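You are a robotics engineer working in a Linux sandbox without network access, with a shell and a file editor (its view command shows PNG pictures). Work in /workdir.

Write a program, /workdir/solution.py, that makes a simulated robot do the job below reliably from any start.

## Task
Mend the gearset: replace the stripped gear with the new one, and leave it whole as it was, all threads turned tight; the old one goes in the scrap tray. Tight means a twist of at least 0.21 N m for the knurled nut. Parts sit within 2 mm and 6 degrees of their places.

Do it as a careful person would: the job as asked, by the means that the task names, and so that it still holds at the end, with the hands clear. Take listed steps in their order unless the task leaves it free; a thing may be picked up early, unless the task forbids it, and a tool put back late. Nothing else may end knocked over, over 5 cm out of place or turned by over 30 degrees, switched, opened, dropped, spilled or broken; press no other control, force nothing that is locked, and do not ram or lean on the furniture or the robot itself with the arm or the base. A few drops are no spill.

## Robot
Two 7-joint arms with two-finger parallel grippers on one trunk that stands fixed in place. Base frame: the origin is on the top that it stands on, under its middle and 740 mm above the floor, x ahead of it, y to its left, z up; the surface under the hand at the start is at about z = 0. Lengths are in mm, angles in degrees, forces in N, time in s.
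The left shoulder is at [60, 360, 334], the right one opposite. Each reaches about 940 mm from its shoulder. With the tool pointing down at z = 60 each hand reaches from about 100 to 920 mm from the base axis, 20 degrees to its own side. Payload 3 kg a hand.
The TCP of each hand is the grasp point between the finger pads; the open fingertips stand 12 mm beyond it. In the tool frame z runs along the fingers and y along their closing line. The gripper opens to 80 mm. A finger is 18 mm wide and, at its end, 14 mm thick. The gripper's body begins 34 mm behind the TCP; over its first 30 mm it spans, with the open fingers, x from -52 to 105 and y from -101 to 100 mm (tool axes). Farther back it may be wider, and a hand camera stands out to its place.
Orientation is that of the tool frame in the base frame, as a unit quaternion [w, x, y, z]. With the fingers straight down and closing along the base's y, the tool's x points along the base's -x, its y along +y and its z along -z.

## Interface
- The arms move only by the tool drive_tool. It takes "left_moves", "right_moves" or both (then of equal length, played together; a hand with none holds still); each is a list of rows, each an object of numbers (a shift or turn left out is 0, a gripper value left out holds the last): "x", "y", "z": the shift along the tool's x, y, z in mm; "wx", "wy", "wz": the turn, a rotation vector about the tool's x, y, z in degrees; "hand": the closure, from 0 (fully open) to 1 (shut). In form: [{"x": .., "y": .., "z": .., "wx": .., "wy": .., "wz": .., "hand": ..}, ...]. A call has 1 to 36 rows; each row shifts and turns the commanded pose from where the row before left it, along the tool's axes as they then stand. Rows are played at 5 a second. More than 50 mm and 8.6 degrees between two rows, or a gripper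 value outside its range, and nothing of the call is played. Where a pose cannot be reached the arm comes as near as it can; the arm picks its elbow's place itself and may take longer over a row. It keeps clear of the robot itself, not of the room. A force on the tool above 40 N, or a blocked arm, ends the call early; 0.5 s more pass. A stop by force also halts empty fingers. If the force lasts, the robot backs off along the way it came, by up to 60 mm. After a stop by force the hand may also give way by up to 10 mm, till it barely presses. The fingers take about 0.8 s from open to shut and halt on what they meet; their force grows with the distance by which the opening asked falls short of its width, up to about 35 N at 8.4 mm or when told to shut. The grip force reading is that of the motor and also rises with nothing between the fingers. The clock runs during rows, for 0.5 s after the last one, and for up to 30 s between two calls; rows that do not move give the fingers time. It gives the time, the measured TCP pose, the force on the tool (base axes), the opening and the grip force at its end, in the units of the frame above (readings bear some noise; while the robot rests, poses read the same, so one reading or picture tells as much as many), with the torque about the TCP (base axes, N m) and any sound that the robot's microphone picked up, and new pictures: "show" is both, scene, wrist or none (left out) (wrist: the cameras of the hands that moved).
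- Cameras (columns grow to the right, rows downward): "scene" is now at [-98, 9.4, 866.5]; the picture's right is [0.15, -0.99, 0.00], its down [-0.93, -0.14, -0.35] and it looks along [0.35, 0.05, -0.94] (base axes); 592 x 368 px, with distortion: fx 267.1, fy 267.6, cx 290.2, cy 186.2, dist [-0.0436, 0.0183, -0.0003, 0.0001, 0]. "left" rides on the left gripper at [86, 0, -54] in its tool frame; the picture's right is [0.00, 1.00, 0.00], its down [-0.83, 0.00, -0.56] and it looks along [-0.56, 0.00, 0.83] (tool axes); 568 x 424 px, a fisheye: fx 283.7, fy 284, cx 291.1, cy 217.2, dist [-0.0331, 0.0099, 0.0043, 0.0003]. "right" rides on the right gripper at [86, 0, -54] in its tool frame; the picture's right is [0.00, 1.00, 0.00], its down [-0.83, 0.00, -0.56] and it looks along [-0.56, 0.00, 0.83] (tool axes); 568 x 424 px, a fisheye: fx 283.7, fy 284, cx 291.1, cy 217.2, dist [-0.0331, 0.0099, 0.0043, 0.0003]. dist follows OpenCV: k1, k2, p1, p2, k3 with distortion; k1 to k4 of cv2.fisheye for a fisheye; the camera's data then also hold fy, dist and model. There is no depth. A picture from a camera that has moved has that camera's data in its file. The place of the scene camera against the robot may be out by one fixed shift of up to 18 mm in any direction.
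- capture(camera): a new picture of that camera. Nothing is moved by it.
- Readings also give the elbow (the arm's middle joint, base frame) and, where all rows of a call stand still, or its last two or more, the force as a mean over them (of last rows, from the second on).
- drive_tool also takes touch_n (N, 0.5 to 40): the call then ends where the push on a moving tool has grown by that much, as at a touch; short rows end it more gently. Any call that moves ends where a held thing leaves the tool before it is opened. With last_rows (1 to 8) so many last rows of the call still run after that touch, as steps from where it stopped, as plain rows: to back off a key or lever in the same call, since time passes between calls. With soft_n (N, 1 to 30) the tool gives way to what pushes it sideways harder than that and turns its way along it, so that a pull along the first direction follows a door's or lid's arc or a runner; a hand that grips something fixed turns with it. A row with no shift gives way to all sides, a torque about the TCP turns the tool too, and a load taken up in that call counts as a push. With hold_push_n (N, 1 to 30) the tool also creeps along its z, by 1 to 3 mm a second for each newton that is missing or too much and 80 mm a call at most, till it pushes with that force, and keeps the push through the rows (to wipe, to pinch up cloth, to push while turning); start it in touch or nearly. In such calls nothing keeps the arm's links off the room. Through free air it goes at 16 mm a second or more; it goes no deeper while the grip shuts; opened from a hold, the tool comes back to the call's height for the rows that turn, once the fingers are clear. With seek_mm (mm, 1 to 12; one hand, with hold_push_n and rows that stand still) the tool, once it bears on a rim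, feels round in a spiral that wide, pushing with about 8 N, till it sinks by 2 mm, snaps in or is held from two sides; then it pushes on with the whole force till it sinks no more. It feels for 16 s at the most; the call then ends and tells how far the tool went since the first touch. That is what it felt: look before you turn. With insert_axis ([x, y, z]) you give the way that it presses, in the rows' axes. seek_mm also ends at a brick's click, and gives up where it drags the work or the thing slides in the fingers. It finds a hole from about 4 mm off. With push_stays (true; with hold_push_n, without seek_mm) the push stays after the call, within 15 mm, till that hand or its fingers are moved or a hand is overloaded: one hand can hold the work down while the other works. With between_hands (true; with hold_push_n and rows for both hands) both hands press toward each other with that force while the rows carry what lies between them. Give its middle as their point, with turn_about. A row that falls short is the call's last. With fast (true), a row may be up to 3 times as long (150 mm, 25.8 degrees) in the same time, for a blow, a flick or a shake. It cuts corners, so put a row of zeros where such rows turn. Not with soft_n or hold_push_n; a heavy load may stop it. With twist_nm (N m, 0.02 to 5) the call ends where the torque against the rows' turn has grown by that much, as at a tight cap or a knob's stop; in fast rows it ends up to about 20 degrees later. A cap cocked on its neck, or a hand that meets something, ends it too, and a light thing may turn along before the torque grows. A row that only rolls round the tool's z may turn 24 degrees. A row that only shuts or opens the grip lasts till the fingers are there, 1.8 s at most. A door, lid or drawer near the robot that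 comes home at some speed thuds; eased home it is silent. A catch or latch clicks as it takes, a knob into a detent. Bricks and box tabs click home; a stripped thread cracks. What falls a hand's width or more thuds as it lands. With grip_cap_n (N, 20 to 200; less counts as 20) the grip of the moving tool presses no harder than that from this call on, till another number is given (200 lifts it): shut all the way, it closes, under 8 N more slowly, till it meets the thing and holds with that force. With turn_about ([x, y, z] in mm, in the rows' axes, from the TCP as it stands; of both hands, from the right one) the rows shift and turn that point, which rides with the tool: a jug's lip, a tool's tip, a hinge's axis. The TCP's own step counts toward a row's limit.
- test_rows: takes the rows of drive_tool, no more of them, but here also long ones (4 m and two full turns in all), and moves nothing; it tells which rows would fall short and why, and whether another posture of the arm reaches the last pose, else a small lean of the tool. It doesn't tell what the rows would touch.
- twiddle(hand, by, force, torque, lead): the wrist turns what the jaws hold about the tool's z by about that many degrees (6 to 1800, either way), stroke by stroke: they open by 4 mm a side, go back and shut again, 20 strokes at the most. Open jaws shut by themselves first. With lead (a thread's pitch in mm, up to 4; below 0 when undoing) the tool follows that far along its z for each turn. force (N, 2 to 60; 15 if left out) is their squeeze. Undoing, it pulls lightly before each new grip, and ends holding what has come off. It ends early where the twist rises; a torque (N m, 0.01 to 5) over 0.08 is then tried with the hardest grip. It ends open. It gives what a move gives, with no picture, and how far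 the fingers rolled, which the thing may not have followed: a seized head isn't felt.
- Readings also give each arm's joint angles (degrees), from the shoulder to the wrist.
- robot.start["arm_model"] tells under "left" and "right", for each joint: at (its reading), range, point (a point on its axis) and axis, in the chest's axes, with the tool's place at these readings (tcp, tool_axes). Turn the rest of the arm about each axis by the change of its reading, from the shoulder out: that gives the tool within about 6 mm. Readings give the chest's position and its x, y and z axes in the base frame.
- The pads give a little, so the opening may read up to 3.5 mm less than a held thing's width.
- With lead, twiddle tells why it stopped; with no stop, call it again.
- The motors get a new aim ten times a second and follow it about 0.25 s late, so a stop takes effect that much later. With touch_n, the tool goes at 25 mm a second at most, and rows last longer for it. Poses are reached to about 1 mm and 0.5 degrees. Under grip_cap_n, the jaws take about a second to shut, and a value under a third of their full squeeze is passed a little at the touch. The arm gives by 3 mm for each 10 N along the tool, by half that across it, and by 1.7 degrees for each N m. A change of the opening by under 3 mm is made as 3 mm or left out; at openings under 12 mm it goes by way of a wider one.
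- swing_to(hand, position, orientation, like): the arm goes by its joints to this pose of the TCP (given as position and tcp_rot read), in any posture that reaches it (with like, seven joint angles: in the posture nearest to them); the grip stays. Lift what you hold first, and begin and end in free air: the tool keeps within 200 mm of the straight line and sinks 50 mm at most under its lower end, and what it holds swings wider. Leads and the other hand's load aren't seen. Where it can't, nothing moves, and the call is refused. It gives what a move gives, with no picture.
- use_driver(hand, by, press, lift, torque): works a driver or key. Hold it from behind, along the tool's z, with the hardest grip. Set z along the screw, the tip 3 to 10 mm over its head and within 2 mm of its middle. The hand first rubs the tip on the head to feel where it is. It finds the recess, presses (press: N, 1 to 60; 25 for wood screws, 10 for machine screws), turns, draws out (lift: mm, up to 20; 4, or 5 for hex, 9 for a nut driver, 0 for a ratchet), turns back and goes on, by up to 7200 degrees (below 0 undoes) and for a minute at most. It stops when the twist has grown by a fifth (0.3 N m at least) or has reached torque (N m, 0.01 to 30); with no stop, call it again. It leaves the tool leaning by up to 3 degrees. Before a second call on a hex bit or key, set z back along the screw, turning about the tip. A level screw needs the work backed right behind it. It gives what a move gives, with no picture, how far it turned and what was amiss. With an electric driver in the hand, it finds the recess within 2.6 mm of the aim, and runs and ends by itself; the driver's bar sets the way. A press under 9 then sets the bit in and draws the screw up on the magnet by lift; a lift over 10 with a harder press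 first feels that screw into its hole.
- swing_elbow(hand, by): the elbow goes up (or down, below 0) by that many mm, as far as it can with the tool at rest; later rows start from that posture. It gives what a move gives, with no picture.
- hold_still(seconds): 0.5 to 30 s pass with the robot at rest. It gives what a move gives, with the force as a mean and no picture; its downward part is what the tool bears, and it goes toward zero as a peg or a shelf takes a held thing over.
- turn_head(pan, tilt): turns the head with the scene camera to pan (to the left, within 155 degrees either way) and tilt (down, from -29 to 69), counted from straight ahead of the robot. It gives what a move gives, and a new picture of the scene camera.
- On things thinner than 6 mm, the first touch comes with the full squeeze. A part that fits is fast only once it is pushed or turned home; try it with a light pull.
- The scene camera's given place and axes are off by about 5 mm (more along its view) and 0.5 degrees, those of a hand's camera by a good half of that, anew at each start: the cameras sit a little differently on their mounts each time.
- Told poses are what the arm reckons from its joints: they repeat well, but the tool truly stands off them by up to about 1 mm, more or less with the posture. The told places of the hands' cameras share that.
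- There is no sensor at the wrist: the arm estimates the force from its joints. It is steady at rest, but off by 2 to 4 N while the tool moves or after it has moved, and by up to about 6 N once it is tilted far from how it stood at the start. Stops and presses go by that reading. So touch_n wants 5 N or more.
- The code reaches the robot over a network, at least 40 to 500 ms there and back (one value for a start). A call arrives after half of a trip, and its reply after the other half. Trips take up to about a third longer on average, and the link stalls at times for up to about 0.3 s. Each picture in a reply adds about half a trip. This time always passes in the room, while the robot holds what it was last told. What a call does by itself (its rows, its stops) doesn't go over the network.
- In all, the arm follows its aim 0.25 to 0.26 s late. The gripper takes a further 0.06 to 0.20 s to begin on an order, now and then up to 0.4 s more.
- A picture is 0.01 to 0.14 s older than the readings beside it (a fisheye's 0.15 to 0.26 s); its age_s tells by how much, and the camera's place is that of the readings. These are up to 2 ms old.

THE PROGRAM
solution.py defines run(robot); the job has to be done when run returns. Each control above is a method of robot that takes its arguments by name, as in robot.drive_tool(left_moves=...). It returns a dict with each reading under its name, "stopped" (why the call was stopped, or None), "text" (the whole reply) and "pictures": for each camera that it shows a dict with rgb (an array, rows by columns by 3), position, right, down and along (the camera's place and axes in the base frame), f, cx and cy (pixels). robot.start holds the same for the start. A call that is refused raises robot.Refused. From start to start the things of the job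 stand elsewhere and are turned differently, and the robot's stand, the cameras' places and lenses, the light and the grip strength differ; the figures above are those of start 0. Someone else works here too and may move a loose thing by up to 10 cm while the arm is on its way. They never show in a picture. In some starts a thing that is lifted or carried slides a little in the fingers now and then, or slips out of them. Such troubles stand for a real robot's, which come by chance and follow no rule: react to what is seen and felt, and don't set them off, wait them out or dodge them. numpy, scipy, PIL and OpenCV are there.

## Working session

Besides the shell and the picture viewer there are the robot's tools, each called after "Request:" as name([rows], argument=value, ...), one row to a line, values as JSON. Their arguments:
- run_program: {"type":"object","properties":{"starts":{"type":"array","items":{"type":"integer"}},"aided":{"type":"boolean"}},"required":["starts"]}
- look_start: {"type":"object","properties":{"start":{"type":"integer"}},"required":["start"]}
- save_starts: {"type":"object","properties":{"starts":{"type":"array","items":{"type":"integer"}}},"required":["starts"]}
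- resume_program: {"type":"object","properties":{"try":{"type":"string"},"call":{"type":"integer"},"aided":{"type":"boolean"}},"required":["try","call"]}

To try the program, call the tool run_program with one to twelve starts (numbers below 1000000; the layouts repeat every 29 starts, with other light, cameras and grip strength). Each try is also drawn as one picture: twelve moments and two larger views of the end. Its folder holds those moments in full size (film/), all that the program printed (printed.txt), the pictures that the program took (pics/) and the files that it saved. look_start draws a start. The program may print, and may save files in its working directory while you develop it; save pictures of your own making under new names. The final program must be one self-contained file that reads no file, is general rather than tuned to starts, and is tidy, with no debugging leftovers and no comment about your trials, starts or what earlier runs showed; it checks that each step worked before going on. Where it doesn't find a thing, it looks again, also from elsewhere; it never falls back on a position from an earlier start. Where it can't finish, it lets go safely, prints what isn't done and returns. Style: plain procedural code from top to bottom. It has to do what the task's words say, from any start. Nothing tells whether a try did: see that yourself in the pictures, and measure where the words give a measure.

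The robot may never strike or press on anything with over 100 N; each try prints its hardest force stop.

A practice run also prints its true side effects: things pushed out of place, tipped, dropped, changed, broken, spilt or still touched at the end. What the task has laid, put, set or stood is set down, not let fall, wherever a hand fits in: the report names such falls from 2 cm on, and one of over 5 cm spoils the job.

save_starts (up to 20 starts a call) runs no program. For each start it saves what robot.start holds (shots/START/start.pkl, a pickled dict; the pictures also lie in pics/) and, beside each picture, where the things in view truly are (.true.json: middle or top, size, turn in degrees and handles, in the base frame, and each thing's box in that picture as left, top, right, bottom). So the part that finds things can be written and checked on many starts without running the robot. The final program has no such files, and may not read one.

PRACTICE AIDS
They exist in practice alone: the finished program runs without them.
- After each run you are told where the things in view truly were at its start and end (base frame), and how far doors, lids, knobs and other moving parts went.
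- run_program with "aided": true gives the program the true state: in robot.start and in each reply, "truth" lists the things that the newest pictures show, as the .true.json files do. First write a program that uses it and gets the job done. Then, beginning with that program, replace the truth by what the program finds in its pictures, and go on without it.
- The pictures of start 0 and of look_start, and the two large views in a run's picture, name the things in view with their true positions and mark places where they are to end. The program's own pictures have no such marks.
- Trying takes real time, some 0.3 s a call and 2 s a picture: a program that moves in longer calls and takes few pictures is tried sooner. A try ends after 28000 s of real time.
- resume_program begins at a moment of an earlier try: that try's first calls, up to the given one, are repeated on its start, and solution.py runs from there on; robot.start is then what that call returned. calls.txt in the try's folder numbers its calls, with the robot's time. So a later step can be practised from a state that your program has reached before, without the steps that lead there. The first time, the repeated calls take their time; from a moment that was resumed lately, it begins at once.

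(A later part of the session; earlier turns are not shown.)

Request:
run_program(starts=[12,13,22,23,24,25,26,27,28,44,50,35], aided=true)

```text
start 12: the program ran to its end; ended at 3483 s after 1359 calls; force stops 15, the hardest at 40 N; side effects: none; picture: runs/019_start12/film.png
truly, at the start (base frame, mm): new gear middle [45.0, -207.0, 7.0], turned 152.0 degrees; planet gear middle [263.0, -171.0, 72.0], turned -90.0 degrees; planet gear middle [263.0, -108.0, 72.0], turned -90.0 degrees; retainer plate middle [236.0, -140.0, 87.0], turned -90.0 degrees; spacer sleeve middle [245.0, -140.0, 103.0], turned -90.0 degrees; knurled nut middle [245.0, -140.0, 117.0], turned -90.0 degrees; stripped gear middle [209.0, -140.0, 72.0], turned -90.0 degrees; scrap top [160.0, 38.0, 4.0], turned -78.0 degrees; gear leaflet middle [512.0, -172.0, 133.0], turned -96.0 degrees; enamel mug middle [235.0, -510.0, 40.0], turned -177.0 degrees; yellow parts bin middle [620.0, -610.0, 63.0], turned -87.0 degrees; lid middle [690.0, 220.0, 153.0], turned -90.0 degrees
truly, at the end (base frame, mm): new gear middle [209.0, -140.0, 72.0], turned -106.0 degrees; planet gear middle [263.0, -171.0, 72.0], turned -90.0 degrees; planet gear middle [263.0, -108.0, 72.0], turned -90.0 degrees; retainer plate middle [250.0, -148.0, 87.0], turned 29.0 degrees; spacer sleeve middle [245.0, -140.0, 103.0], turned -141.0 degrees; knurled nut middle [245.0, -140.0, 117.0], turned -126.0 degrees; stripped gear middle [157.0, 37.0, 11.0], turned -105.0 degrees; scrap top [160.0, 38.0, 4.0], turned -78.0 degrees; lid middle [690.0, 220.0, 153.0], turned -90.0 degrees; gear leaflet middle [512.0, -172.0, 133.0], turned -96.0 degrees
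Not done: the nut could not be brought to its place cpu 91

start 13: the program ran to its end; ended at 829 s after 472 calls; force stops 0; side effects: none; picture: runs/019_start13/film.png
truly, at the start (base frame, mm): new gear middle [39.0, -87.0, 7.0], turned -10.0 degrees; planet gear middle [213.0, -21.0, 72.0], turned -90.0 degrees; planet gear middle [213.0, 42.0, 72.0], turned -90.0 degrees; retainer plate middle [186.0, 10.0, 87.0], turned -90.0 degrees; knurled nut middle [195.0, 10.0, 117.0], turned -90.0 degrees; stripped gear middle [159.0, 10.0, 72.0], turned -90.0 degrees; scrap top [189.0, 228.0, 4.0], turned -106.0 degrees; lid middle [640.0, 370.0, 153.0], turned -90.0 degrees; gear leaflet middle [377.0, -13.0, 133.0], turned -90.0 degrees; lubricant can middle [640.0, 370.0, 81.0], turned -90.0 degrees
truly, at the end (base frame, mm): new gear middle [160.0, -129.0, 7.0], turned -157.0 degrees; planet gear middle [213.0, -21.0, 72.0], turned -90.0 degrees; planet gear middle [213.0, 42.0, 72.0], turned -90.0 degrees; retainer plate middle [428.0, -306.0, 8.0], turned 120.0 degrees; spacer sleeve middle [160.0, 130.0, 8.0], turned 55.0 degrees; knurled nut middle [340.0, 350.0, 7.0], turned 89.0 degrees; stripped gear middle [192.0, 227.0, 11.0], turned -135.0 degrees; scrap top [189.0, 228.0, 4.0], turned -106.0 degrees; lid middle [640.0, 370.0, 153.0], turned -90.0 degrees; lubricant can middle [640.0, 370.0, 81.0], turned -90.0 degrees; yellow parts bin middle [572.0, -458.0, 63.0], turned -87.0 degrees
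Setback: the new gear is not where it was | Not done: the new gear could not be brought to its place cpu 102

start 22: the program ran to its end; ended at 3143 s after 1351 calls; force stops 29, the hardest at 40 N; side effects: none; picture: runs/019_start22/film.png
truly, at the start (base frame, mm): new gear middle [113.0, -135.0, 7.0], turned 135.0 degrees; planet gear middle [263.0, -71.0, 72.0], turned -90.0 degrees; planet gear middle [263.0, -9.0, 72.0], turned -90.0 degrees; retainer plate middle [236.0, -40.0, 87.0], turned -90.0 degrees; knurled nut middle [245.0, -40.0, 117.0], turned -90.0 degrees; stripped gear middle [209.0, -40.0, 72.0], turned -90.0 degrees; scrap top [255.0, 160.0, 4.0], turned -88.0 degrees; lid middle [690.0, 320.0, 153.0], turned -90.0 degrees; lubricant can middle [690.0, 320.0, 81.0], turned -90.0 degrees; gear leaflet middle [528.0, -170.0, 133.0], turned -77.0 degrees; yellow parts bin middle [620.0, -510.0, 63.0], turned -87.0 degrees
truly, at the end (base frame, mm): new gear middle [209.0, -40.0, 72.0], turned -120.0 degrees; planet gear middle [263.0, -71.0, 72.0], turned -90.0 degrees; planet gear middle [263.0, -9.0, 72.0], turned -90.0 degrees; retainer plate middle [236.0, -40.0, 87.0], turned -91.0 degrees; spacer sleeve middle [245.0, -40.0, 103.0], turned -92.0 degrees; knurled nut middle [245.0, -40.0, 117.0], turned 116.0 degrees; stripped gear middle [261.0, 161.0, 11.0], turned -120.0 degrees; scrap top [255.0, 160.0, 4.0], turned -88.0 degrees; lid middle [690.0, 320.0, 153.0], turned -90.0 degrees; gear leaflet middle [528.0, -170.0, 133.0], turned -77.0 degrees; lubricant can middle [690.0, 320.0, 81.0], turned -90.0 degrees; yellow parts bin middle [620.0, -510.0, 63.0], turned -87.0 degrees
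Setback: the nut slipped from the fingers | Not done: the nut could not be brought to its place cpu 104

start 23: the program ran to its end; ended at 3588 s after 1400 calls; force stops 13, the hardest at 40 N; side effects: none; picture: runs/019_start23/film.png
truly, at the start (base frame, mm): new gear middle [354.0, -166.0, 7.0], turned 14.0 degrees; planet gear middle [263.0, -121.0, 72.0], turned -90.0 degrees; planet gear middle [263.0, -59.0, 72.0], turned -90.0 degrees; retainer plate middle [236.0, -90.0, 87.0], turned -90.0 degrees; knurled nut middle [245.0, -90.0, 117.0], turned -90.0 degrees; stripped gear middle [209.0, -90.0, 72.0], turned -90.0 degrees; scrap top [330.0, 117.0, 4.0], turned -90.0 degrees; lid middle [690.0, 270.0, 153.0], turned -90.0 degrees; gear leaflet middle [554.0, -138.0, 133.0], turned -105.0 degrees; lubricant can middle [690.0, 270.0, 81.0], turned -90.0 degrees; yellow parts bin middle [620.0, -560.0, 63.0], turned -87.0 degrees
truly, at the end (base frame, mm): new gear middle [209.0, -90.0, 72.0], turned 2.0 degrees; planet gear middle [263.0, -121.0, 72.0], turned -90.0 degrees; planet gear middle [263.0, -59.0, 72.0], turned -90.0 degrees; retainer plate middle [236.0, -90.0, 87.0], turned -91.0 degrees; spacer sleeve middle [245.0, -90.0, 103.0], turned -154.0 degrees; knurled nut middle [245.0, -90.0, 117.0], turned -99.0 degrees; stripped gear middle [330.0, 117.0, 11.0], turned -60.0 degrees; scrap top [330.0, 117.0, 4.0], turned -90.0 degrees; lid middle [690.0, 270.0, 153.0], turned -90.0 degrees; lubricant can middle [690.0, 270.0, 81.0], turned -90.0 degrees; gear leaflet middle [554.0, -138.0, 133.0], turned -105.0 degrees
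Setback: the retainer is not where it was | Not done: the nut could not be brought to its place cpu 91

start 24: the program ran to its end; ended at 3150 s after 1412 calls; force stops 25, the hardest at 40 N; side effects: none; picture: runs/019_start24/film.png
truly, at the start (base frame, mm): new gear middle [130.0, -161.0, 7.0], turned -157.0 degrees; planet gear middle [263.0, -71.0, 72.0], turned -90.0 degrees; planet gear middle [263.0, -9.0, 72.0], turned -90.0 degrees; retainer plate middle [236.0, -40.0, 87.0], turned -90.0 degrees; knurled nut middle [245.0, -40.0, 117.0], turned -90.0 degrees; stripped gear middle [209.0, -40.0, 72.0], turned -90.0 degrees; scrap top [199.0, 169.0, 4.0], turned -100.0 degrees; lid middle [690.0, 320.0, 153.0], turned -90.0 degrees; lubricant can middle [690.0, 320.0, 81.0], turned -90.0 degrees; yellow parts bin middle [620.0, -510.0, 63.0], turned -87.0 degrees; gear leaflet middle [434.0, -51.0, 133.0], turned -92.0 degrees
truly, at the end (base frame, mm): new gear middle [209.0, -40.0, 72.0], turned -75.0 degrees; planet gear middle [263.0, -71.0, 72.0], turned -90.0 degrees; planet gear middle [263.0, -9.0, 72.0], turned -90.0 degrees; retainer plate middle [236.0, -40.0, 87.0], turned -91.0 degrees; spacer sleeve middle [245.0, -40.0, 103.0], turned -50.0 degrees; knurled nut middle [245.0, -40.0, 117.0], turned -79.0 degrees; stripped gear middle [202.0, 169.0, 11.0], turned -75.0 degrees; scrap top [199.0, 169.0, 4.0], turned -100.0 degrees; lid middle [690.0, 320.0, 153.0], turned -90.0 degrees; lubricant can middle [690.0, 320.0, 81.0], turned -90.0 degrees; yellow parts bin middle [620.0, -510.0, 63.0], turned -87.0 degrees
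Setback: the fingers did not close on the retainer | Not done: the nut could not be brought to its place cpu 92

start 25: the program ran to its end; ended at 3482 s after 1340 calls; force stops 23, the hardest at 40 N; side effects: none; picture: runs/019_start25/film.png
truly, at the start (base frame, mm): new gear middle [235.0, -222.0, 7.0], turned 105.0 degrees; planet gear middle [263.0, -71.0, 72.0], turned -90.0 degrees; planet gear middle [263.0, -8.0, 72.0], turned -90.0 degrees; retainer plate middle [236.0, -40.0, 87.0], turned -90.0 degrees; knurled nut middle [245.0, -40.0, 117.0], turned -90.0 degrees; stripped gear middle [209.0, -40.0, 72.0], turned -90.0 degrees; scrap top [190.0, 191.0, 4.0], turned -56.0 degrees; lid middle [690.0, 320.0, 153.0], turned -90.0 degrees; yellow parts bin middle [620.0, -510.0, 63.0], turned -87.0 degrees; gear leaflet middle [475.0, -61.0, 133.0], turned -76.0 degrees; lubricant can middle [690.0, 320.0, 81.0], turned -90.0 degrees; enamel mug middle [235.0, -410.0, 40.0], turned -177.0 degrees
truly, at the end (base frame, mm): new gear middle [209.0, -40.0, 72.0], turned 164.0 degrees; planet gear middle [263.0, -71.0, 72.0], turned -90.0 degrees; planet gear middle [263.0, -8.0, 72.0], turned -90.0 degrees; retainer plate middle [236.0, -40.0, 87.0], turned -91.0 degrees; spacer sleeve middle [245.0, -40.0, 103.0], turned -154.0 degrees; knurled nut middle [245.0, -40.0, 117.0], turned -52.0 degrees; stripped gear middle [190.0, 192.0, 11.0], turned 151.0 degrees; scrap top [190.0, 191.0, 4.0], turned -56.0 degrees; lid middle [690.0, 320.0, 153.0], turned -90.0 degrees; lubricant can middle [690.0, 320.0, 81.0], turned -90.0 degrees; yellow parts bin middle [620.0, -510.0, 63.0], turned -87.0 degrees
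Not done: the nut could not be brought to its place cpu 84

start 26: the program ran to its end; ended at 3128 s after 1406 calls; force stops 16, the hardest at 40 N; side effects: none; picture: runs/019_start26/film.png
truly, at the start (base frame, mm): new gear middle [325.0, -280.0, 7.0], turned -14.0 degrees; planet gear middle [263.0, -171.0, 72.0], turned -90.0 degrees; planet gear middle [263.0, -108.0, 72.0], turned -90.0 degrees; retainer plate middle [236.0, -140.0, 87.0], turned -90.0 degrees; spacer sleeve middle [245.0, -140.0, 103.0], turned -90.0 degrees; knurled nut middle [245.0, -140.0, 117.0], turned -90.0 degrees; stripped gear middle [209.0, -140.0, 72.0], turned -90.0 degrees; scrap top [272.0, 78.0, 4.0], turned -80.0 degrees; lid middle [690.0, 220.0, 153.0], turned -90.0 degrees; lubricant can middle [690.0, 220.0, 81.0], turned -90.0 degrees; gear leaflet middle [511.0, -202.0, 133.0], turned -92.0 degrees; enamel mug middle [235.0, -510.0, 40.0], turned -177.0 degrees
truly, at the end (base frame, mm): new gear middle [209.0, -140.0, 72.0], turned -45.0 degrees; planet gear middle [263.0, -171.0, 72.0], turned -90.0 degrees; planet gear middle [263.0, -108.0, 72.0], turned -90.0 degrees; retainer plate middle [236.0, -140.0, 87.0], turned -90.0 degrees; spacer sleeve middle [245.0, -140.0, 103.0], turned -80.0 degrees; knurled nut middle [245.0, -140.0, 117.0], turned -142.0 degrees; stripped gear middle [278.0, 79.0, 11.0], turned -75.0 degrees; scrap top [272.0, 78.0, 4.0], turned -80.0 degrees; lid middle [690.0, 220.0, 153.0], turned -90.0 degrees; gear leaflet middle [511.0, -202.0, 133.0], turned -92.0 degrees
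Setback: the fingers did not close on the new gear | Not done: the nut could not be brought to its place cpu 94

start 27: the program ran to its end; ended at 3196 s after 1392 calls; force stops 24, the hardest at 40 N; side effects: none; picture: runs/019_start27/film.png
truly, at the start (base frame, mm): new gear middle [270.0, -182.0, 7.0], turned -115.0 degrees; planet gear middle [263.0, -71.0, 72.0], turned -90.0 degrees; planet gear middle [263.0, -9.0, 72.0], turned -90.0 degrees; retainer plate middle [236.0, -40.0, 87.0], turned -90.0 degrees; knurled nut middle [245.0, -40.0, 117.0], turned -90.0 degrees; stripped gear middle [209.0, -40.0, 72.0], turned -90.0 degrees; scrap top [140.0, 96.0, 4.0], turned -107.0 degrees; gear leaflet middle [562.0, 26.0, 133.0], turned -90.0 degrees; lid middle [690.0, 320.0, 153.0], turned -90.0 degrees; yellow parts bin middle [620.0, -510.0, 63.0], turned -87.0 degrees; lubricant can middle [690.0, 320.0, 81.0], turned -90.0 degrees
truly, at the end (base frame, mm): new gear middle [209.0, -40.0, 72.0], turned 119.0 degrees; planet gear middle [263.0, -71.0, 72.0], turned -90.0 degrees; planet gear middle [263.0, -9.0, 72.0], turned -90.0 degrees; retainer plate middle [236.0, -40.0, 87.0], turned -91.0 degrees; spacer sleeve middle [245.0, -40.0, 103.0], turned -79.0 degrees; knurled nut middle [245.0, -40.0, 117.0], turned -125.0 degrees; stripped gear middle [141.0, 94.0, 11.0], turned 45.0 degrees; scrap top [140.0, 96.0, 4.0], turned -107.0 degrees; lid middle [690.0, 320.0, 153.0], turned -90.0 degrees; lubricant can middle [690.0, 320.0, 81.0], turned -90.0 degrees; yellow parts bin middle [620.0, -510.0, 63.0], turned -87.0 degrees
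Not done: the nut could not be brought to its place cpu 80

start 28: the program ran to its end; ended at 3097 s after 1365 calls; force stops 34, the hardest at 40 N; side effects: none; picture: runs/019_start28/film.png
truly, at the start (base frame, mm): new gear middle [240.0, -208.0, 7.0], turned -98.0 degrees; planet gear middle [263.0, -71.0, 72.0], turned -90.0 degrees; planet gear middle [263.0, -9.0, 72.0], turned -90.0 degrees; retainer plate middle [236.0, -40.0, 87.0], turned -90.0 degrees; spacer sleeve middle [245.0, -40.0, 103.0], turned -90.0 degrees; knurled nut middle [245.0, -40.0, 117.0], turned -90.0 degrees; stripped gear middle [209.0, -40.0, 72.0], turned -90.0 degrees; scrap top [135.0, 122.0, 4.0], turned -103.0 degrees; lid middle [690.0, 320.0, 153.0], turned -90.0 degrees; gear leaflet middle [525.0, -67.0, 133.0], turned -73.0 degrees; yellow parts bin middle [620.0, -510.0, 63.0], turned -87.0 degrees; lubricant can middle [690.0, 320.0, 81.0], turned -90.0 degrees; enamel mug middle [235.0, -410.0, 40.0], turned -177.0 degrees
truly, at the end (base frame, mm): new gear middle [209.0, -40.0, 72.0], turned 149.0 degrees; planet gear middle [263.0, -71.0, 72.0], turned -90.0 degrees; planet gear middle [263.0, -9.0, 72.0], turned -90.0 degrees; retainer plate middle [236.0, -40.0, 87.0], turned -90.0 degrees; spacer sleeve middle [245.0, -40.0, 103.0], turned -35.0 degrees; knurled nut middle [245.0, -40.0, 117.0], turned -51.0 degrees; stripped gear middle [135.0, 122.0, 11.0], turned -75.0 degrees; scrap top [135.0, 122.0, 4.0], turned -103.0 degrees; lid middle [690.0, 320.0, 153.0], turned -90.0 degrees; lubricant can middle [690.0, 320.0, 81.0], turned -90.0 degrees; yellow parts bin middle [620.0, -510.0, 63.0], turned -87.0 degrees
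Not done: the nut could not be brought to its place cpu 83

start 44: the program ran to its end; ended at 3132 s after 1394 calls; force stops 24, the hardest at 40 N; side effects: none; picture: runs/019_start44/film.png
truly, at the start (base frame, mm): new gear middle [252.0, -193.0, 7.0], turned -94.0 degrees; planet gear middle [263.0, 29.0, 72.0], turned -90.0 degrees; planet gear middle [263.0, 91.0, 72.0], turned -90.0 degrees; retainer plate middle [236.0, 60.0, 87.0], turned -90.0 degrees; spacer sleeve middle [245.0, 60.0, 103.0], turned -90.0 degrees; knurled nut middle [245.0, 60.0, 117.0], turned -90.0 degrees; stripped gear middle [209.0, 60.0, 72.0], turned -90.0 degrees; scrap top [211.0, 239.0, 4.0], turned -98.0 degrees; lid middle [690.0, 420.0, 153.0], turned -90.0 degrees; gear leaflet middle [427.0, -30.0, 133.0], turned -90.0 degrees; lubricant can middle [690.0, 420.0, 81.0], turned -90.0 degrees
truly, at the end (base frame, mm): new gear middle [209.0, 60.0, 72.0], turned -121.0 degrees; planet gear middle [263.0, 29.0, 72.0], turned -90.0 degrees; planet gear middle [263.0, 91.0, 72.0], turned -90.0 degrees; retainer plate middle [250.0, 68.0, 87.0], turned 149.0 degrees; spacer sleeve middle [245.0, 60.0, 103.0], turned -67.0 degrees; knurled nut middle [245.0, 60.0, 117.0], turned 51.0 degrees; stripped gear middle [214.0, 240.0, 11.0], turned -120.0 degrees; scrap top [211.0, 239.0, 4.0], turned -98.0 degrees; lid middle [690.0, 420.0, 153.0], turned -90.0 degrees; lubricant can middle [690.0, 420.0, 81.0], turned -90.0 degrees; yellow parts bin middle [620.0, -410.0, 63.0], turned -87.0 degrees
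Not done: the nut could not be brought to its place cpu 85

start 50: the program ran to its end; ended at 3310 s after 1445 calls; force stops 16, the hardest at 40 N; side effects: none; picture: runs/019_start50/film.png
truly, at the start (base frame, mm): new gear middle [218.0, -360.0, 7.0], turned 59.0 degrees; planet gear middle [213.0, -171.0, 72.0], turned -90.0 degrees; planet gear middle [213.0, -108.0, 72.0], turned -90.0 degrees; retainer plate middle [186.0, -140.0, 87.0], turned -90.0 degrees; spacer sleeve middle [195.0, -140.0, 103.0], turned -90.0 degrees; knurled nut middle [195.0, -140.0, 117.0], turned -90.0 degrees; stripped gear middle [159.0, -140.0, 72.0], turned -90.0 degrees; scrap top [144.0, 40.0, 4.0], turned -76.0 degrees; gear leaflet middle [405.0, -103.0, 133.0], turned -99.0 degrees; yellow parts bin middle [570.0, -610.0, 63.0], turned -87.0 degrees; lid middle [640.0, 220.0, 153.0], turned -90.0 degrees; enamel mug middle [185.0, -510.0, 40.0], turned -177.0 degrees; lubricant can middle [640.0, 220.0, 81.0], turned -90.0 degrees
truly, at the end (base frame, mm): new gear middle [159.0, -140.0, 72.0], turned 60.0 degrees; planet gear middle [213.0, -171.0, 72.0], turned -90.0 degrees; planet gear middle [213.0, -108.0, 72.0], turned -90.0 degrees; retainer plate middle [186.0, -140.0, 87.0], turned -90.0 degrees; spacer sleeve middle [195.0, -140.0, 103.0], turned -65.0 degrees; knurled nut middle [195.0, -140.0, 117.0], turned 30.0 degrees; stripped gear middle [141.0, 39.0, 11.0], turned -75.0 degrees; scrap top [144.0, 40.0, 4.0], turned -76.0 degrees; lid middle [640.0, 220.0, 153.0], turned -90.0 degrees; lubricant can middle [640.0, 220.0, 81.0], turned -90.0 degrees; gear leaflet middle [405.0, -103.0, 133.0], turned -99.0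 degrees
Setback: the retainer slipped from the fingers | Not done: the nut could not be brought to its place cpu 108

start 35: the program ran to its end; ended at 2916 s after 1395 calls; force stops 29, the hardest at 40 N; side effects: none; picture: runs/019_start35/film.png
truly, at the start (base frame, mm): new gear middle [194.0, -254.0, 7.0], turned -106.0 degrees; planet gear middle [263.0, -71.0, 72.0], turned -90.0 degrees; planet gear middle [263.0, -9.0, 72.0], turned -90.0 degrees; retainer plate middle [236.0, -40.0, 87.0], turned -90.0 degrees; spacer sleeve middle [245.0, -40.0, 103.0], turned -90.0 degrees; knurled nut middle [245.0, -40.0, 117.0], turned -90.0 degrees; stripped gear middle [209.0, -40.0, 72.0], turned -90.0 degrees; scrap top [263.0, 152.0, 4.0], turned -96.0 degrees; lid middle [690.0, 320.0, 153.0], turned -90.0 degrees; lubricant can middle [690.0, 320.0, 81.0], turned -90.0 degrees; gear leaflet middle [450.0, -19.0, 133.0], turned -94.0 degrees; yellow parts bin middle [620.0, -510.0, 63.0], turned -87.0 degrees; enamel mug middle [235.0, -410.0, 40.0], turned -177.0 degrees
truly, at the end (base frame, mm): new gear middle [209.0, -40.0, 72.0], turned -166.0 degrees; planet gear middle [263.0, -71.0, 72.0], turned -90.0 degrees; planet gear middle [263.0, -9.0, 72.0], turned -90.0 degrees; retainer plate middle [250.0, -32.0, 87.0], turned 149.0 degrees; spacer sleeve middle [245.0, -40.0, 103.0], turned -37.0 degrees; knurled nut middle [245.0, -40.0, 117.0], turned -81.0 degrees; stripped gear middle [271.0, 150.0, 11.0], turned 60.0 degrees; scrap top [263.0, 152.0, 4.0], turned -96.0 degrees; lid middle [690.0, 320.0, 153.0], turned -90.0 degrees; lubricant can middle [690.0, 320.0, 81.0], turned -90.0 degrees; yellow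 parts bin middle [620.0, -510.0, 63.0], turned -87.0 degrees
Not done: the nut could not be brought to its place cpu 82
```

```bash
cd /workdir && for r in 019_start25 019_start27 019_start44; do grep -n -m3 -B1 -A1 "twist_nm" runs/$r/log.txt | cut -c1-330; echo; done; grep -h "twist_nm" runs/019_start*/log.txt | sed 's/.*twist_nm[^}]*}//' | cut -c1-60 | sort | uniq -c | sort -rn | head; for r in runs/019_start*; do grep -m1 "twist_nm" $r/log.txt | cut -c1-230; done
```

```text
365-309 drive l t=664 p=[245.3, -39.4, 124.3] w=32.3 F=[-2.0, 4.0, 2.0] j=[37, 5, 26, 148, -5, 25, 97]  
366:310 drive l t=665 p=[245.5, -39.3, 124.3] w=32.3 F=[-2.0, 4.0, 1.0] j=[37, 5, 26, 148, -5, 25, 96] {'twist_nm': 0.2975} stopped in row 2 (left hand): the torque grew by the amount asked; the commanded pose is now the measured one
367-311 drive l t=666 p=[245.4, -39.3, 124.2] w=44.4 F=[-1.0, 2.0, -2.0] j=[37, 5, 26, 148, -5, 25, 96]  
--
373-317 drive l t=686 p=[245.4, -39.3, 124.4] w=32.3 F=[-2.0, 2.0, 5.0] j=[37, 5, 26, 148, -5, 26, 99]  
374:318 drive l t=687 p=[245.4, -39.3, 124.3] w=32.3 F=[0.0, 0.0, 0.0] j=[37, 5, 26, 148, -5, 25, 99] {'twist_nm': 0.2975} stopped in row 3 (left hand): the torque grew by the amount asked; the commanded pose is now the measured one
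375-319 drive l t=688 p=[245.4, -39.3, 124.3] w=44.2 F=[0.0, 0.0, -1.0] j=[37, 5, 26, 148, -5, 25, 99]  
--
381-325 drive l t=707 p=[245.3, -39.3, 124.8] w=32.3 F=[0.0, 2.0, 3.0] j=[38, 5, 25, 148, -6, 26, 100]  
382:326 drive l t=708 p=[245.4, -39.3, 124.8] w=32.3 F=[0.0, 0.0, -0.0] j=[38, 5, 26, 148, -6, 26, 99] {'twist_nm': 0.2975} stopped in row 2 (left hand): the torque grew by the amount asked; the commanded pose is now the measured one
383-327 drive l t=709 p=[245.4, -39.3, 124.7] w=44.2 F=[1.0, 0.0, -1.0] j=[38, 5, 25, 148, -6, 26, 100]  

372-316 drive l t=714 p=[245.6, -40.0, 124.0] w=32.2 F=[2.0, 1.0, -2.0] j=[36, 6, 27, 148, -6, 25, 97]  
373:317 drive l t=716 p=[246.0, -39.9, 124.0] w=31.8 F=[4.0, -1.0, -2.0] j=[35, 6, 28, 148, -6, 25, 92] {'twist_nm': 0.2975} stopped in row 5 (left hand): the torque grew by the amount asked; the commanded pose is now the measured one
374-318 drive l t=717 p=[246.0, -39.9, 124.0] w=43.8 F=[2.0, 1.0, -2.0] j=[35, 6, 28, 148, -6, 25, 92]  
--
380-324 drive l t=735 p=[244.7, -40.3, 124.0] w=32.5 F=[0.0, 1.0, -0.0] j=[36, 6, 27, 148, -6, 26, 101]  
381:325 drive l t=737 p=[244.9, -40.1, 124.1] w=31.8 F=[3.0, -2.0, -1.0] j=[35, 6, 28, 148, -6, 26, 91] {'twist_nm': 0.2975} stopped in row 7 (left hand): the torque grew by the amount asked; the commanded pose is now the measured one
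382-326 drive l t=739 p=[244.9, -40.1, 124.0] w=43.8 F=[2.0, 1.0, -1.0] j=[36, 6, 28, 148, -6, 26, 91]  
--
388-332 drive l t=757 p=[245.4, -39.8, 123.8] w=32.5 F=[2.0, 0.0, -2.0] j=[36, 6, 27, 148, -6, 25, 100]  
389:333 drive l t=759 p=[245.8, -39.7, 123.9] w=31.8 F=[1.0, 2.0, -2.0] j=[36, 6, 27, 148, -6, 25, 92] {'twist_nm': 0.2975} stopped in row 5 (left hand): the torque grew by the amount asked; the commanded pose is now the measured one
390-334 drive l t=761 p=[245.8, -39.7, 123.9] w=43.8 F=[1.0, 1.0, -2.0] j=[36, 6, 27, 148, -6, 25, 92]  

384-328 drive r t=685 p=[245.2, 60.7, 124.8] w=31.5 F=[0.0, 0.0, -1.0] j=[3, 16, 58, 144, -27, 30, -176]  
385:329 drive r t=686 p=[245.2, 60.8, 124.8] w=31.5 F=[0.0, -1.0, 1.0] j=[4, 16, 58, 144, -27, 30, -176] {'twist_nm': 0.2975} stopped in row 2 (right hand): the torque grew by the amount asked; the commanded pose is now the measured one
386-330 drive r t=687 p=[245.2, 60.8, 124.7] w=43.5 F=[1.0, -1.0, -1.0] j=[3, 16, 58, 144, -27, 30, -176]  
--
392-336 drive r t=704 p=[244.8, 60.1, 124.3] w=32.4 F=[1.0, -3.0, 2.0] j=[0, 17, 61, 143, -31, 31, -189]  
393:337 drive r t=706 p=[244.9, 60.4, 124.3] w=32.4 F=[-1.0, -2.0, 4.0] j=[1, 17, 61, 143, -30, 31, -186] {'twist_nm': 0.2975} stopped in row 3 (right hand): the torque grew by the amount asked; the commanded pose is now the measured one
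394-338 drive r t=707 p=[244.9, 60.4, 124.3] w=44.4 F=[1.0, -1.0, 1.0] j=[1, 17, 61, 143, -30, 31, -186]  
--
400-344 drive r t=724 p=[244.9, 60.2, 123.9] w=32.4 F=[-0.0, 1.0, -0.0] j=[1, 17, 61, 143, -30, 31, -183]  
401:345 drive r t=726 p=[244.9, 60.4, 123.9] w=32.1 F=[0.0, 2.0, -0.0] j=[1, 17, 60, 143, -30, 31, -182] {'twist_nm': 0.2975} stopped in row 3 (right hand): the torque grew by the amount asked; the commanded pose is now the measured one
402-346 drive r t=726 p=[244.9, 60.3, 123.8] w=44.1 F=[-0.0, 0.0, -0.0] j=[1, 17, 61, 143, -30, 31, -183]  

    479  stopped in row 2 (left hand): the torque grew by the amount
    102  stopped in row 7 (left hand): the torque grew by the amount
     99  stopped in row 3 (left hand): the torque grew by the amount
     50  stopped in row 6 (left hand): the torque grew by the amount
     30  stopped in row 5 (left hand): the torque grew by the amount
     24  stopped in row 3 (right hand): the torque grew by the amoun
     17  stopped in row 7 (right hand): the torque grew by the amoun
     15  stopped in row 4 (left hand): the torque grew by the amount
     14  stopped in row 2 (right hand): the torque grew by the amoun
     10  stopped in row 6 (right hand): the torque grew by the amoun
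329 drive l t=662 p=[245.4, -139.7, 123.9] w=32.5 F=[-0.0, -1.0, -0.0] j=[56, 17, 12, 130, -6, 32, 86] {'twist_nm': 0.2975} stopped in row 2 (left hand): the torque grew by the amount asked; the commanded pose is now the measured 
366 drive l t=774 p=[245.1, -39.4, 124.0] w=31.5 F=[2.0, -2.0, -1.0] j=[37, 6, 26, 148, -6, 26, 91] {'twist_nm': 0.2975} stopped in row 2 (left hand): the torque grew by the amount asked; the commanded pose is now the measured one
320 drive l t=780 p=[245.3, -90.0, 124.6] w=31.7 F=[-3.0, -0.0, -1.0] j=[50, 11, 16, 140, -6, 29, 92] {'twist_nm': 0.2975} stopped in row 2 (left hand): the torque grew by the amount asked; the commanded pose is now the measured o
342 drive l t=725 p=[244.7, -40.0, 125.1] w=32.5 F=[0.0, -2.0, -2.0] j=[37, 5, 26, 148, -5, 26, 99] {'twist_nm': 0.2975} stopped in row 3 (left hand): the torque grew by the amount asked; the commanded pose is now the measured one
310 drive l t=665 p=[245.5, -39.3, 124.3] w=32.3 F=[-2.0, 4.0, 1.0] j=[37, 5, 26, 148, -5, 25, 96] {'twist_nm': 0.2975} stopped in row 2 (left hand): the torque grew by the amount asked; the commanded pose is now the measured one
336 drive l t=701 p=[244.4, -140.0, 124.9] w=32.2 F=[1.0, -3.0, 0.0] j=[57, 17, 11, 130, -6, 32, 91] {'twist_nm': 0.2975} stopped in row 3 (left hand): the torque grew by the amount asked; the commanded pose is now the measured on
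317 drive l t=716 p=[246.0, -39.9, 124.0] w=31.8 F=[4.0, -1.0, -2.0] j=[35, 6, 28, 148, -6, 25, 92] {'twist_nm': 0.2975} stopped in row 5 (left hand): the torque grew by the amount asked; the commanded pose is now the measured one
310 drive l t=679 p=[245.4, -39.3, 124.4] w=32.5 F=[-0.0, 1.0, 5.0] j=[38, 5, 25, 148, -5, 25, 98] {'twist_nm': 0.2975} stopped in row 2 (left hand): the torque grew by the amount asked; the commanded pose is now the measured one
315 drive l t=638 p=[245.5, -39.4, 124.9] w=32.5 F=[-0.0, -2.0, 1.0] j=[38, 5, 26, 148, -5, 26, 96] {'twist_nm': 0.2975} stopped in row 2 (left hand): the torque grew by the amount asked; the commanded pose is now the measured one
329 drive r t=686 p=[245.2, 60.8, 124.8] w=31.5 F=[0.0, -1.0, 1.0] j=[4, 16, 58, 144, -27, 30, -176] {'twist_nm': 0.2975} stopped in row 2 (right hand): the torque grew by the amount asked; the commanded pose is now the measured o
369 drive l t=754 p=[195.3, -139.9, 124.9] w=31.6 F=[-1.0, -4.0, 1.0] j=[56, 15, 18, 133, -8, 31, 81] {'twist_nm': 0.2975} stopped in row 7 (left hand): the torque grew by the amount asked; the commanded pose is now the measured o
```

```bash
cd /workdir && for r in runs/019_start*; do n=$(grep -n -m1 "twist_nm" $r/log.txt | cut -d: -f1); echo $r $(head -${n:-9999} $r/log.txt | grep -c "passed its limit") $(head -${n:-9999} $r/log.txt | grep -c REFUSED); done; grep -h -m2 "passed its limit" runs/019_start25/log.txt runs/019_start44/log.txt | cut -c1-200; grep -n "rank\|##\|measure_hold\|REF\|test_rows" runs/019_start13/log.txt | sed -n '22,75p' | cut -c1-210
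```

```text
runs/019_start12 0 1
runs/019_start13 0 3
runs/019_start22 0 0
runs/019_start23 0 0
runs/019_start24 0 0
runs/019_start25 0 0
runs/019_start26 0 0
runs/019_start27 0 0
runs/019_start28 0 0
runs/019_start35 0 0
runs/019_start44 0 0
runs/019_start50 0 9
362 drive l t=782 p=[245.2, -39.3, 123.8] w=32.1 F=[1.0, 1.0, -2.0] j=[22, 7, 41, 148, -10, 26, -61]  stopped in row 19 (left hand): the force on the tool passed its limit at 40 N (the readings are fr
452 drive l t=1015 p=[245.5, -38.7, 123.6] w=32.3 F=[-1.0, 0.0, -3.0] j=[27, 6, 36, 148, -8, 26, -36]  stopped in row 16 (left hand): the force on the tool passed its limit at 40 N (the readings are f
356 twidd r t=787 p=[244.0, 58.0, 126.0] w=32.7 F=[0.0, 0.0, 0.0] j=[33, 8, 31, 146, -9, 26, 9] {'by': 1800, 'lead': 1.75, 'force': 30, 'torque': 0.35} the force on the tool passed its limit at 40 N (
371 drive r t=807 p=[244.2, 60.0, 123.5] w=32.4 F=[0.0, -0.0, 1.0] j=[50, 7, 15, 145, -4, 26, -111]  stopped in row 8 (right hand): the force on the tool passed its limit at 40 N (the readings are fro
270:   > rank right 336->46 cost 93 at [140.0, -130.0, 16.0] j=[70.0, 1.0, 0.0, 163.0, 2.0, 45.0, 1.0]
279:## Setback: the new gear is not where it was
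280:   > rank left 108->184 cost 35 at [141.0, -101.0, 111.0] j=[80.0, 11.0, 0.0, 144.0, -0.0, 26.0, -10.0]
281:   > rank right 108->46 cost 14 at [154.0, -103.0, 111.0] j=[68.0, -2.0, 0.0, 159.0, 5.0, 53.0, 4.0]
285:   > rank left 108->184 cost 35 at [141.0, -101.0, 111.0] j=[80.0, 11.0, 0.0, 144.0, -0.0, 26.0, -10.0]
286:   > rank right 108->46 cost 46 at [190.0, -47.0, 210.0] j=[102.0, -31.0, -39.0, 164.0, -28.0, 45.0, -152.0]
298:   > rank left 108->67 cost 31 at [118.0, -194.0, 111.0] j=[84.0, 22.0, 0.0, 126.0, -0.0, 33.0, -6.0]
299:   > rank right 108->5 cost 94 at [127.0, -204.0, 230.0] j=[33.0, -51.0, 35.0, 170.0, 21.0, 88.0, -17.0]
303:   > rank left 108->67 cost 43 at [175.0, -224.0, 153.0] j=[79.0, 22.0, 0.0, 117.0, -0.0, 41.0, -101.0]
304:   > rank right 108->5 cost 94 at [127.0, -204.0, 230.0] j=[33.0, -51.0, 35.0, 170.0, 21.0, 88.0, -17.0]
314:   > rank left 336->60 cost 237 at [118.0, -225.0, 13.0] j=[84.0, 30.0, 0.0, 119.0, -0.0, 31.0, -39.0]
315:   > rank right 336->0 
319:265 swing_to REFUSED it found no way there; nothing moved
321:267 swing_to REFUSED it found no way there; nothing moved
323:269 swing_to REFUSED it found no way there; nothing moved
324:270 test_rows left hand would fall short: row 1 (row 1: the arm would meet the robot's body; short by 51.0 mm and 0.0 degrees; no clear posture reaches the last pose from here; it does with the tool turned 
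334:   > rank left 14400->416 cost 70 at [160.0, -129.0, 16.0] j=[76.0, 25.0, 1.0, 124.0, 6.0, 49.0, -168.0]
343:   > rank left 336->151 cost 346 at [160.0, -130.0, 13.0] j=[79.0, 20.0, -0.0, 137.0, -0.0, 23.0, -162.0]
344:   > rank right 336->42 cost 97 at [160.0, -130.0, 16.0] j=[71.0, 2.0, -0.0, 163.0, -13.0, 45.0, -7.0]
358:   > rank right 14400->214 cost 66 at [160.0, -130.0, 17.0] j=[71.0, 2.0, -0.0, 163.0, -13.0, 45.0, -7.0]
367:   > rank left 336->149 cost 349 at [160.0, -130.0, 13.0] j=[78.0, 20.0, 0.0, 137.0, -0.0, 23.0, 3.0]
368:   > rank right 336->42 cost 92 at [160.0, -130.0, 16.0] j=[71.0, 2.0, -0.0, 163.0, -13.0, 45.0, -7.0]
379:   > rank right 14400->217 cost 66 at [160.0, -130.0, 17.0] j=[71.0, 2.0, -0.0, 163.0, -13.0, 45.0, -7.0]
388:   > rank left 336->151 cost 350 at [160.0, -130.0, 13.0] j=[78.0, 20.0, 0.0, 137.0, -0.0, 23.0, 3.0]
389:   > rank right 336->43 cost 92 at [160.0, -130.0, 16.0] j=[71.0, 2.0, -0.0, 163.0, -13.0, 45.0, -7.0]
400:   > rank right 14400->216 cost 66 at [160.0, -130.0, 16.0] j=[71.0, 2.0, -0.0, 163.0, -13.0, 45.0, -7.0]
409:   > rank left 336->154 cost 349 at [160.0, -130.0, 13.0] j=[78.0, 20.0, 0.0, 137.0, -0.0, 23.0, 3.0]
410:   > rank right 336->43 cost 92 at [160.0, -130.0, 16.0] j=[71.0, 2.0, -0.0, 163.0, -13.0, 45.0, -7.0]
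421:   > rank right 14400->217 cost 66 at [160.0, -130.0, 17.0] j=[71.0, 2.0, -0.0, 163.0, -13.0, 45.0, -7.0]
430:   > rank left 336->151 cost 350 at [160.0, -129.0, 13.0] j=[78.0, 20.0, 0.0, 137.0, 0.0, 23.0, 3.0]
431:   > rank right 336->44 cost 92 at [160.0, -129.0, 16.0] j=[71.0, 2.0, -0.0, 163.0, -13.0, 45.0, -7.0]
442:   > rank right 14400->213 cost 67 at [160.0, -130.0, 16.0] j=[71.0, 2.0, -0.0, 163.0, -13.0, 45.0, -7.0]
451:   > rank left 336->149 cost 350 at [160.0, -129.0, 13.0] j=[78.0, 20.0, 0.0, 137.0, 0.0, 23.0, 3.0]
452:   > rank right 336->44 cost 92 at [160.0, -129.0, 16.0] j=[71.0, 2.0, -0.0, 163.0, -13.0, 45.0, -7.0]
463:   > rank right 14400->217 cost 66 at [160.0, -130.0, 16.0] j=[71.0, 2.0, -0.0, 163.0, -13.0, 45.0, -7.0]
472:   > rank left 336->152 cost 350 at [160.0, -130.0, 13.0] j=[78.0, 20.0, 0.0, 137.0, -0.0, 23.0, 4.0]
473:   > rank right 336->42 cost 93 at [160.0, -130.0, 16.0] j=[71.0, 2.0, -0.0, 163.0, -14.0, 45.0, -7.0]
484:   > rank right 14400->215 cost 66 at [160.0, -130.0, 17.0] j=[71.0, 2.0, -0.0, 163.0, -13.0, 45.0, -7.0]
493:   > rank left 336->152 cost 350 at [160.0, -130.0, 13.0] j=[78.0, 20.0, 0.0, 137.0, -0.0, 23.0, 4.0]
494:   > rank right 336->42 cost 92 at [160.0, -130.0, 16.0] j=[71.0, 2.0, -0.0, 163.0, -14.0, 45.0, -7.0]
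505:   > rank right 14400->217 cost 66 at [160.0, -130.0, 16.0] j=[71.0, 2.0, -0.0, 163.0, -13.0, 45.0, -7.0]
514:   > rank left 336->152 cost 350 at [160.0, -129.0, 13.0] j=[78.0, 20.0, 0.0, 137.0, 0.0, 23.0, 4.0]
515:   > rank right 336->44 cost 92 at [160.0, -129.0, 16.0] j=[71.0, 2.0, -0.0, 163.0, -14.0, 45.0, -7.0]
526:   > rank right 14400->218 cost 66 at [160.0, -130.0, 17.0] j=[71.0, 2.0, -0.0, 163.0, -13.0, 45.0, -7.0]
535:   > rank left 336->151 cost 350 at [160.0, -129.0, 13.0] j=[78.0, 20.0, 0.0, 137.0, -0.0, 23.0, 4.0]
536:   > rank right 336->44 cost 92 at [160.0, -129.0, 16.0] j=[71.0, 2.0, -0.0, 163.0, -13.0, 45.0, -7.0]
547:   > rank right 14400->217 cost 66 at [160.0, -130.0, 17.0] j=[71.0, 2.0, -0.0, 163.0, -13.0, 45.0, -7.0]
556:   > rank left 336->150 cost 350 at [160.0, -129.0, 13.0] j=[78.0, 20.0, -0.0, 137.0, -0.0, 23.0, 3.0]
557:   > rank right 336->44 cost 92 at [160.0, -129.0, 16.0] j=[71.0, 2.0, -0.0, 163.0, -13.0, 45.0, -7.0]
568:   > rank right 14400->216 cost 66 at [160.0, -130.0, 16.0] j=[71.0, 2.0, -0.0, 163.0, -13.0, 45.0, -7.0]
577:## Not done: the new gear could not be brought to its place
```

```bash
cd /workdir && cat dev/lg.sh; dev/lg.sh 019_start24 "did not close" 12 6 220; dev/lg.sh 019_start26 "did not close" 12 6 220
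```

```text
#!/bin/bash
# lg.sh run pattern before after
grep -E -B${3:-3} -A${4:-3} "$2" /workdir/runs/$1/log.txt | sed -E 's/ j=\[[^]]*\]//; s/stopped in row ([0-9]+) \([a-z]+ hand\): the force on the tool changed.*/TOUCH r\1/; s/ like_off=[0-9]+//; s/, /,/g; s/\.0\b//g' | cut -c1-${5:-200}
221 drive l t=404 p=[208.2,-39.3,155] w=45.6 F=[-2,0,-2]  
222 swing r t=407 p=[467.9,-376.6,484.9] w=68.9 F=[1,1,-2]  
223 swing l t=409 p=[240.3,-250.3,76.8] w=45.6 F=[1,-1,-2]  
225 drive l t=410 p=[240.3,-250.4,77.2] w=45.6 F=[1,-1,-2] {'show': 'wrist'} 
   > best_fit retainer m=0.61 [239.6,-251,0.3] yaw -0.1 tilt 0.1 true ([231,-251,8],-90,0)
   > best_fit retainer m=0.61 [239.6,-250.9,0.3] yaw -0.1 tilt 0.1 true ([231,-251,8],-90,0)
226 drive l t=412 p=[239.4,-251.4,76.9] w=45.6 F=[0,-0,-2]  
227 drive l t=414 p=[239.5,-250.8,42.3] w=45.6 F=[-1,-0,-1] {'touch_n': 15} 
228 drive l t=415 p=[239.6,-251.2,17.2] w=45.6 F=[-0,-0,-1] {'touch_n': 10} 
229 drive l t=417 p=[239.6,-251.1,17.3] w=0 F=[-0,-0,-1]  
230 drive l t=418 p=[239.6,-251.1,17.2] w=44.8 F=[-0,-0,-1]  
231 drive l t=420 p=[239.7,-250.9,77.1] w=44.8 F=[-1,-1,-2]  
## Setback: the fingers did not close on the retainer
   > rank left 108->227 cost 1 at [210,-251,109]
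   > rank right 108->47 cost 60 at [267,-234,116]
232 drive l t=422 p=[239.7,-251,76.8] w=79.8 F=[-1,-1,-2]  
233 swing l t=424 p=[210.2,-251.4,109] w=79.8 F=[-1,-1,-2]  
235 drive l t=425 p=[210.1,-251.4,109] w=79.8 F=[-1,-1,-2] {'show': 'wrist'} 
   > rank left 108->229 cost 2 at [239,-221,109]
199 drive l t=362 p=[275.9,78.5,117.8] w=68.8 F=[-0,-1,-1]  
200 swing r t=365 p=[462,-369.3,501.1] w=79.9 F=[-1,-1,-1]  
201 swing l t=368 p=[324.2,-279.6,73.5] w=68.8 F=[1,0,-0]  
203 drive l t=369 p=[324.2,-279.6,73.7] w=68.8 F=[1,0,-0] {'show': 'wrist'} 
   > best_fit new gear m=0.66 [324.8,-279.7,-0.1] yaw 0.5 tilt 0 true ([325,-280,7],-14,0)
   > best_fit new gear m=0.67 [324.8,-279.7,-0.2] yaw 0.8 tilt 0 true ([325,-280,7],-14,0)
204 drive l t=370 p=[325.1,-279.6,73.7] w=68.8 F=[0,0,0]  
205 drive l t=373 p=[324.9,-280.1,38.1] w=68.8 F=[-1,-0,0] {'touch_n': 15} 
206 drive l t=374 p=[324.6,-280,12.8] w=68.8 F=[-0,0,2] {'touch_n': 10} 
207 drive l t=376 p=[324.6,-279.9,12.9] w=0 F=[-0,0,1]  
208 drive l t=377 p=[324.6,-279.9,12.8] w=70 F=[-0,-0,2]  
209 drive l t=379 p=[325.1,-279.3,72.6] w=70 F=[0,-0,-1]  
## Setback: the fingers did not close on the new gear
   > rank left 108->222 cost 0 at [348,-290,113]
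   > rank right 108->107 cost 45 at [352,-263,111]
210 drive l t=381 p=[325.1,-279.3,72.8] w=79.9 F=[0,-1,-1]  
211 swing l t=382 p=[347.5,-290.4,112.5] w=79.9 F=[0,1,-0]  
213 drive l t=383 p=[347.6,-290.5,112.9] w=79.9 F=[-0,-0,-1] {'show': 'wrist'} 
   > rank left 108->222 cost 2 at [336,-257,113]
```

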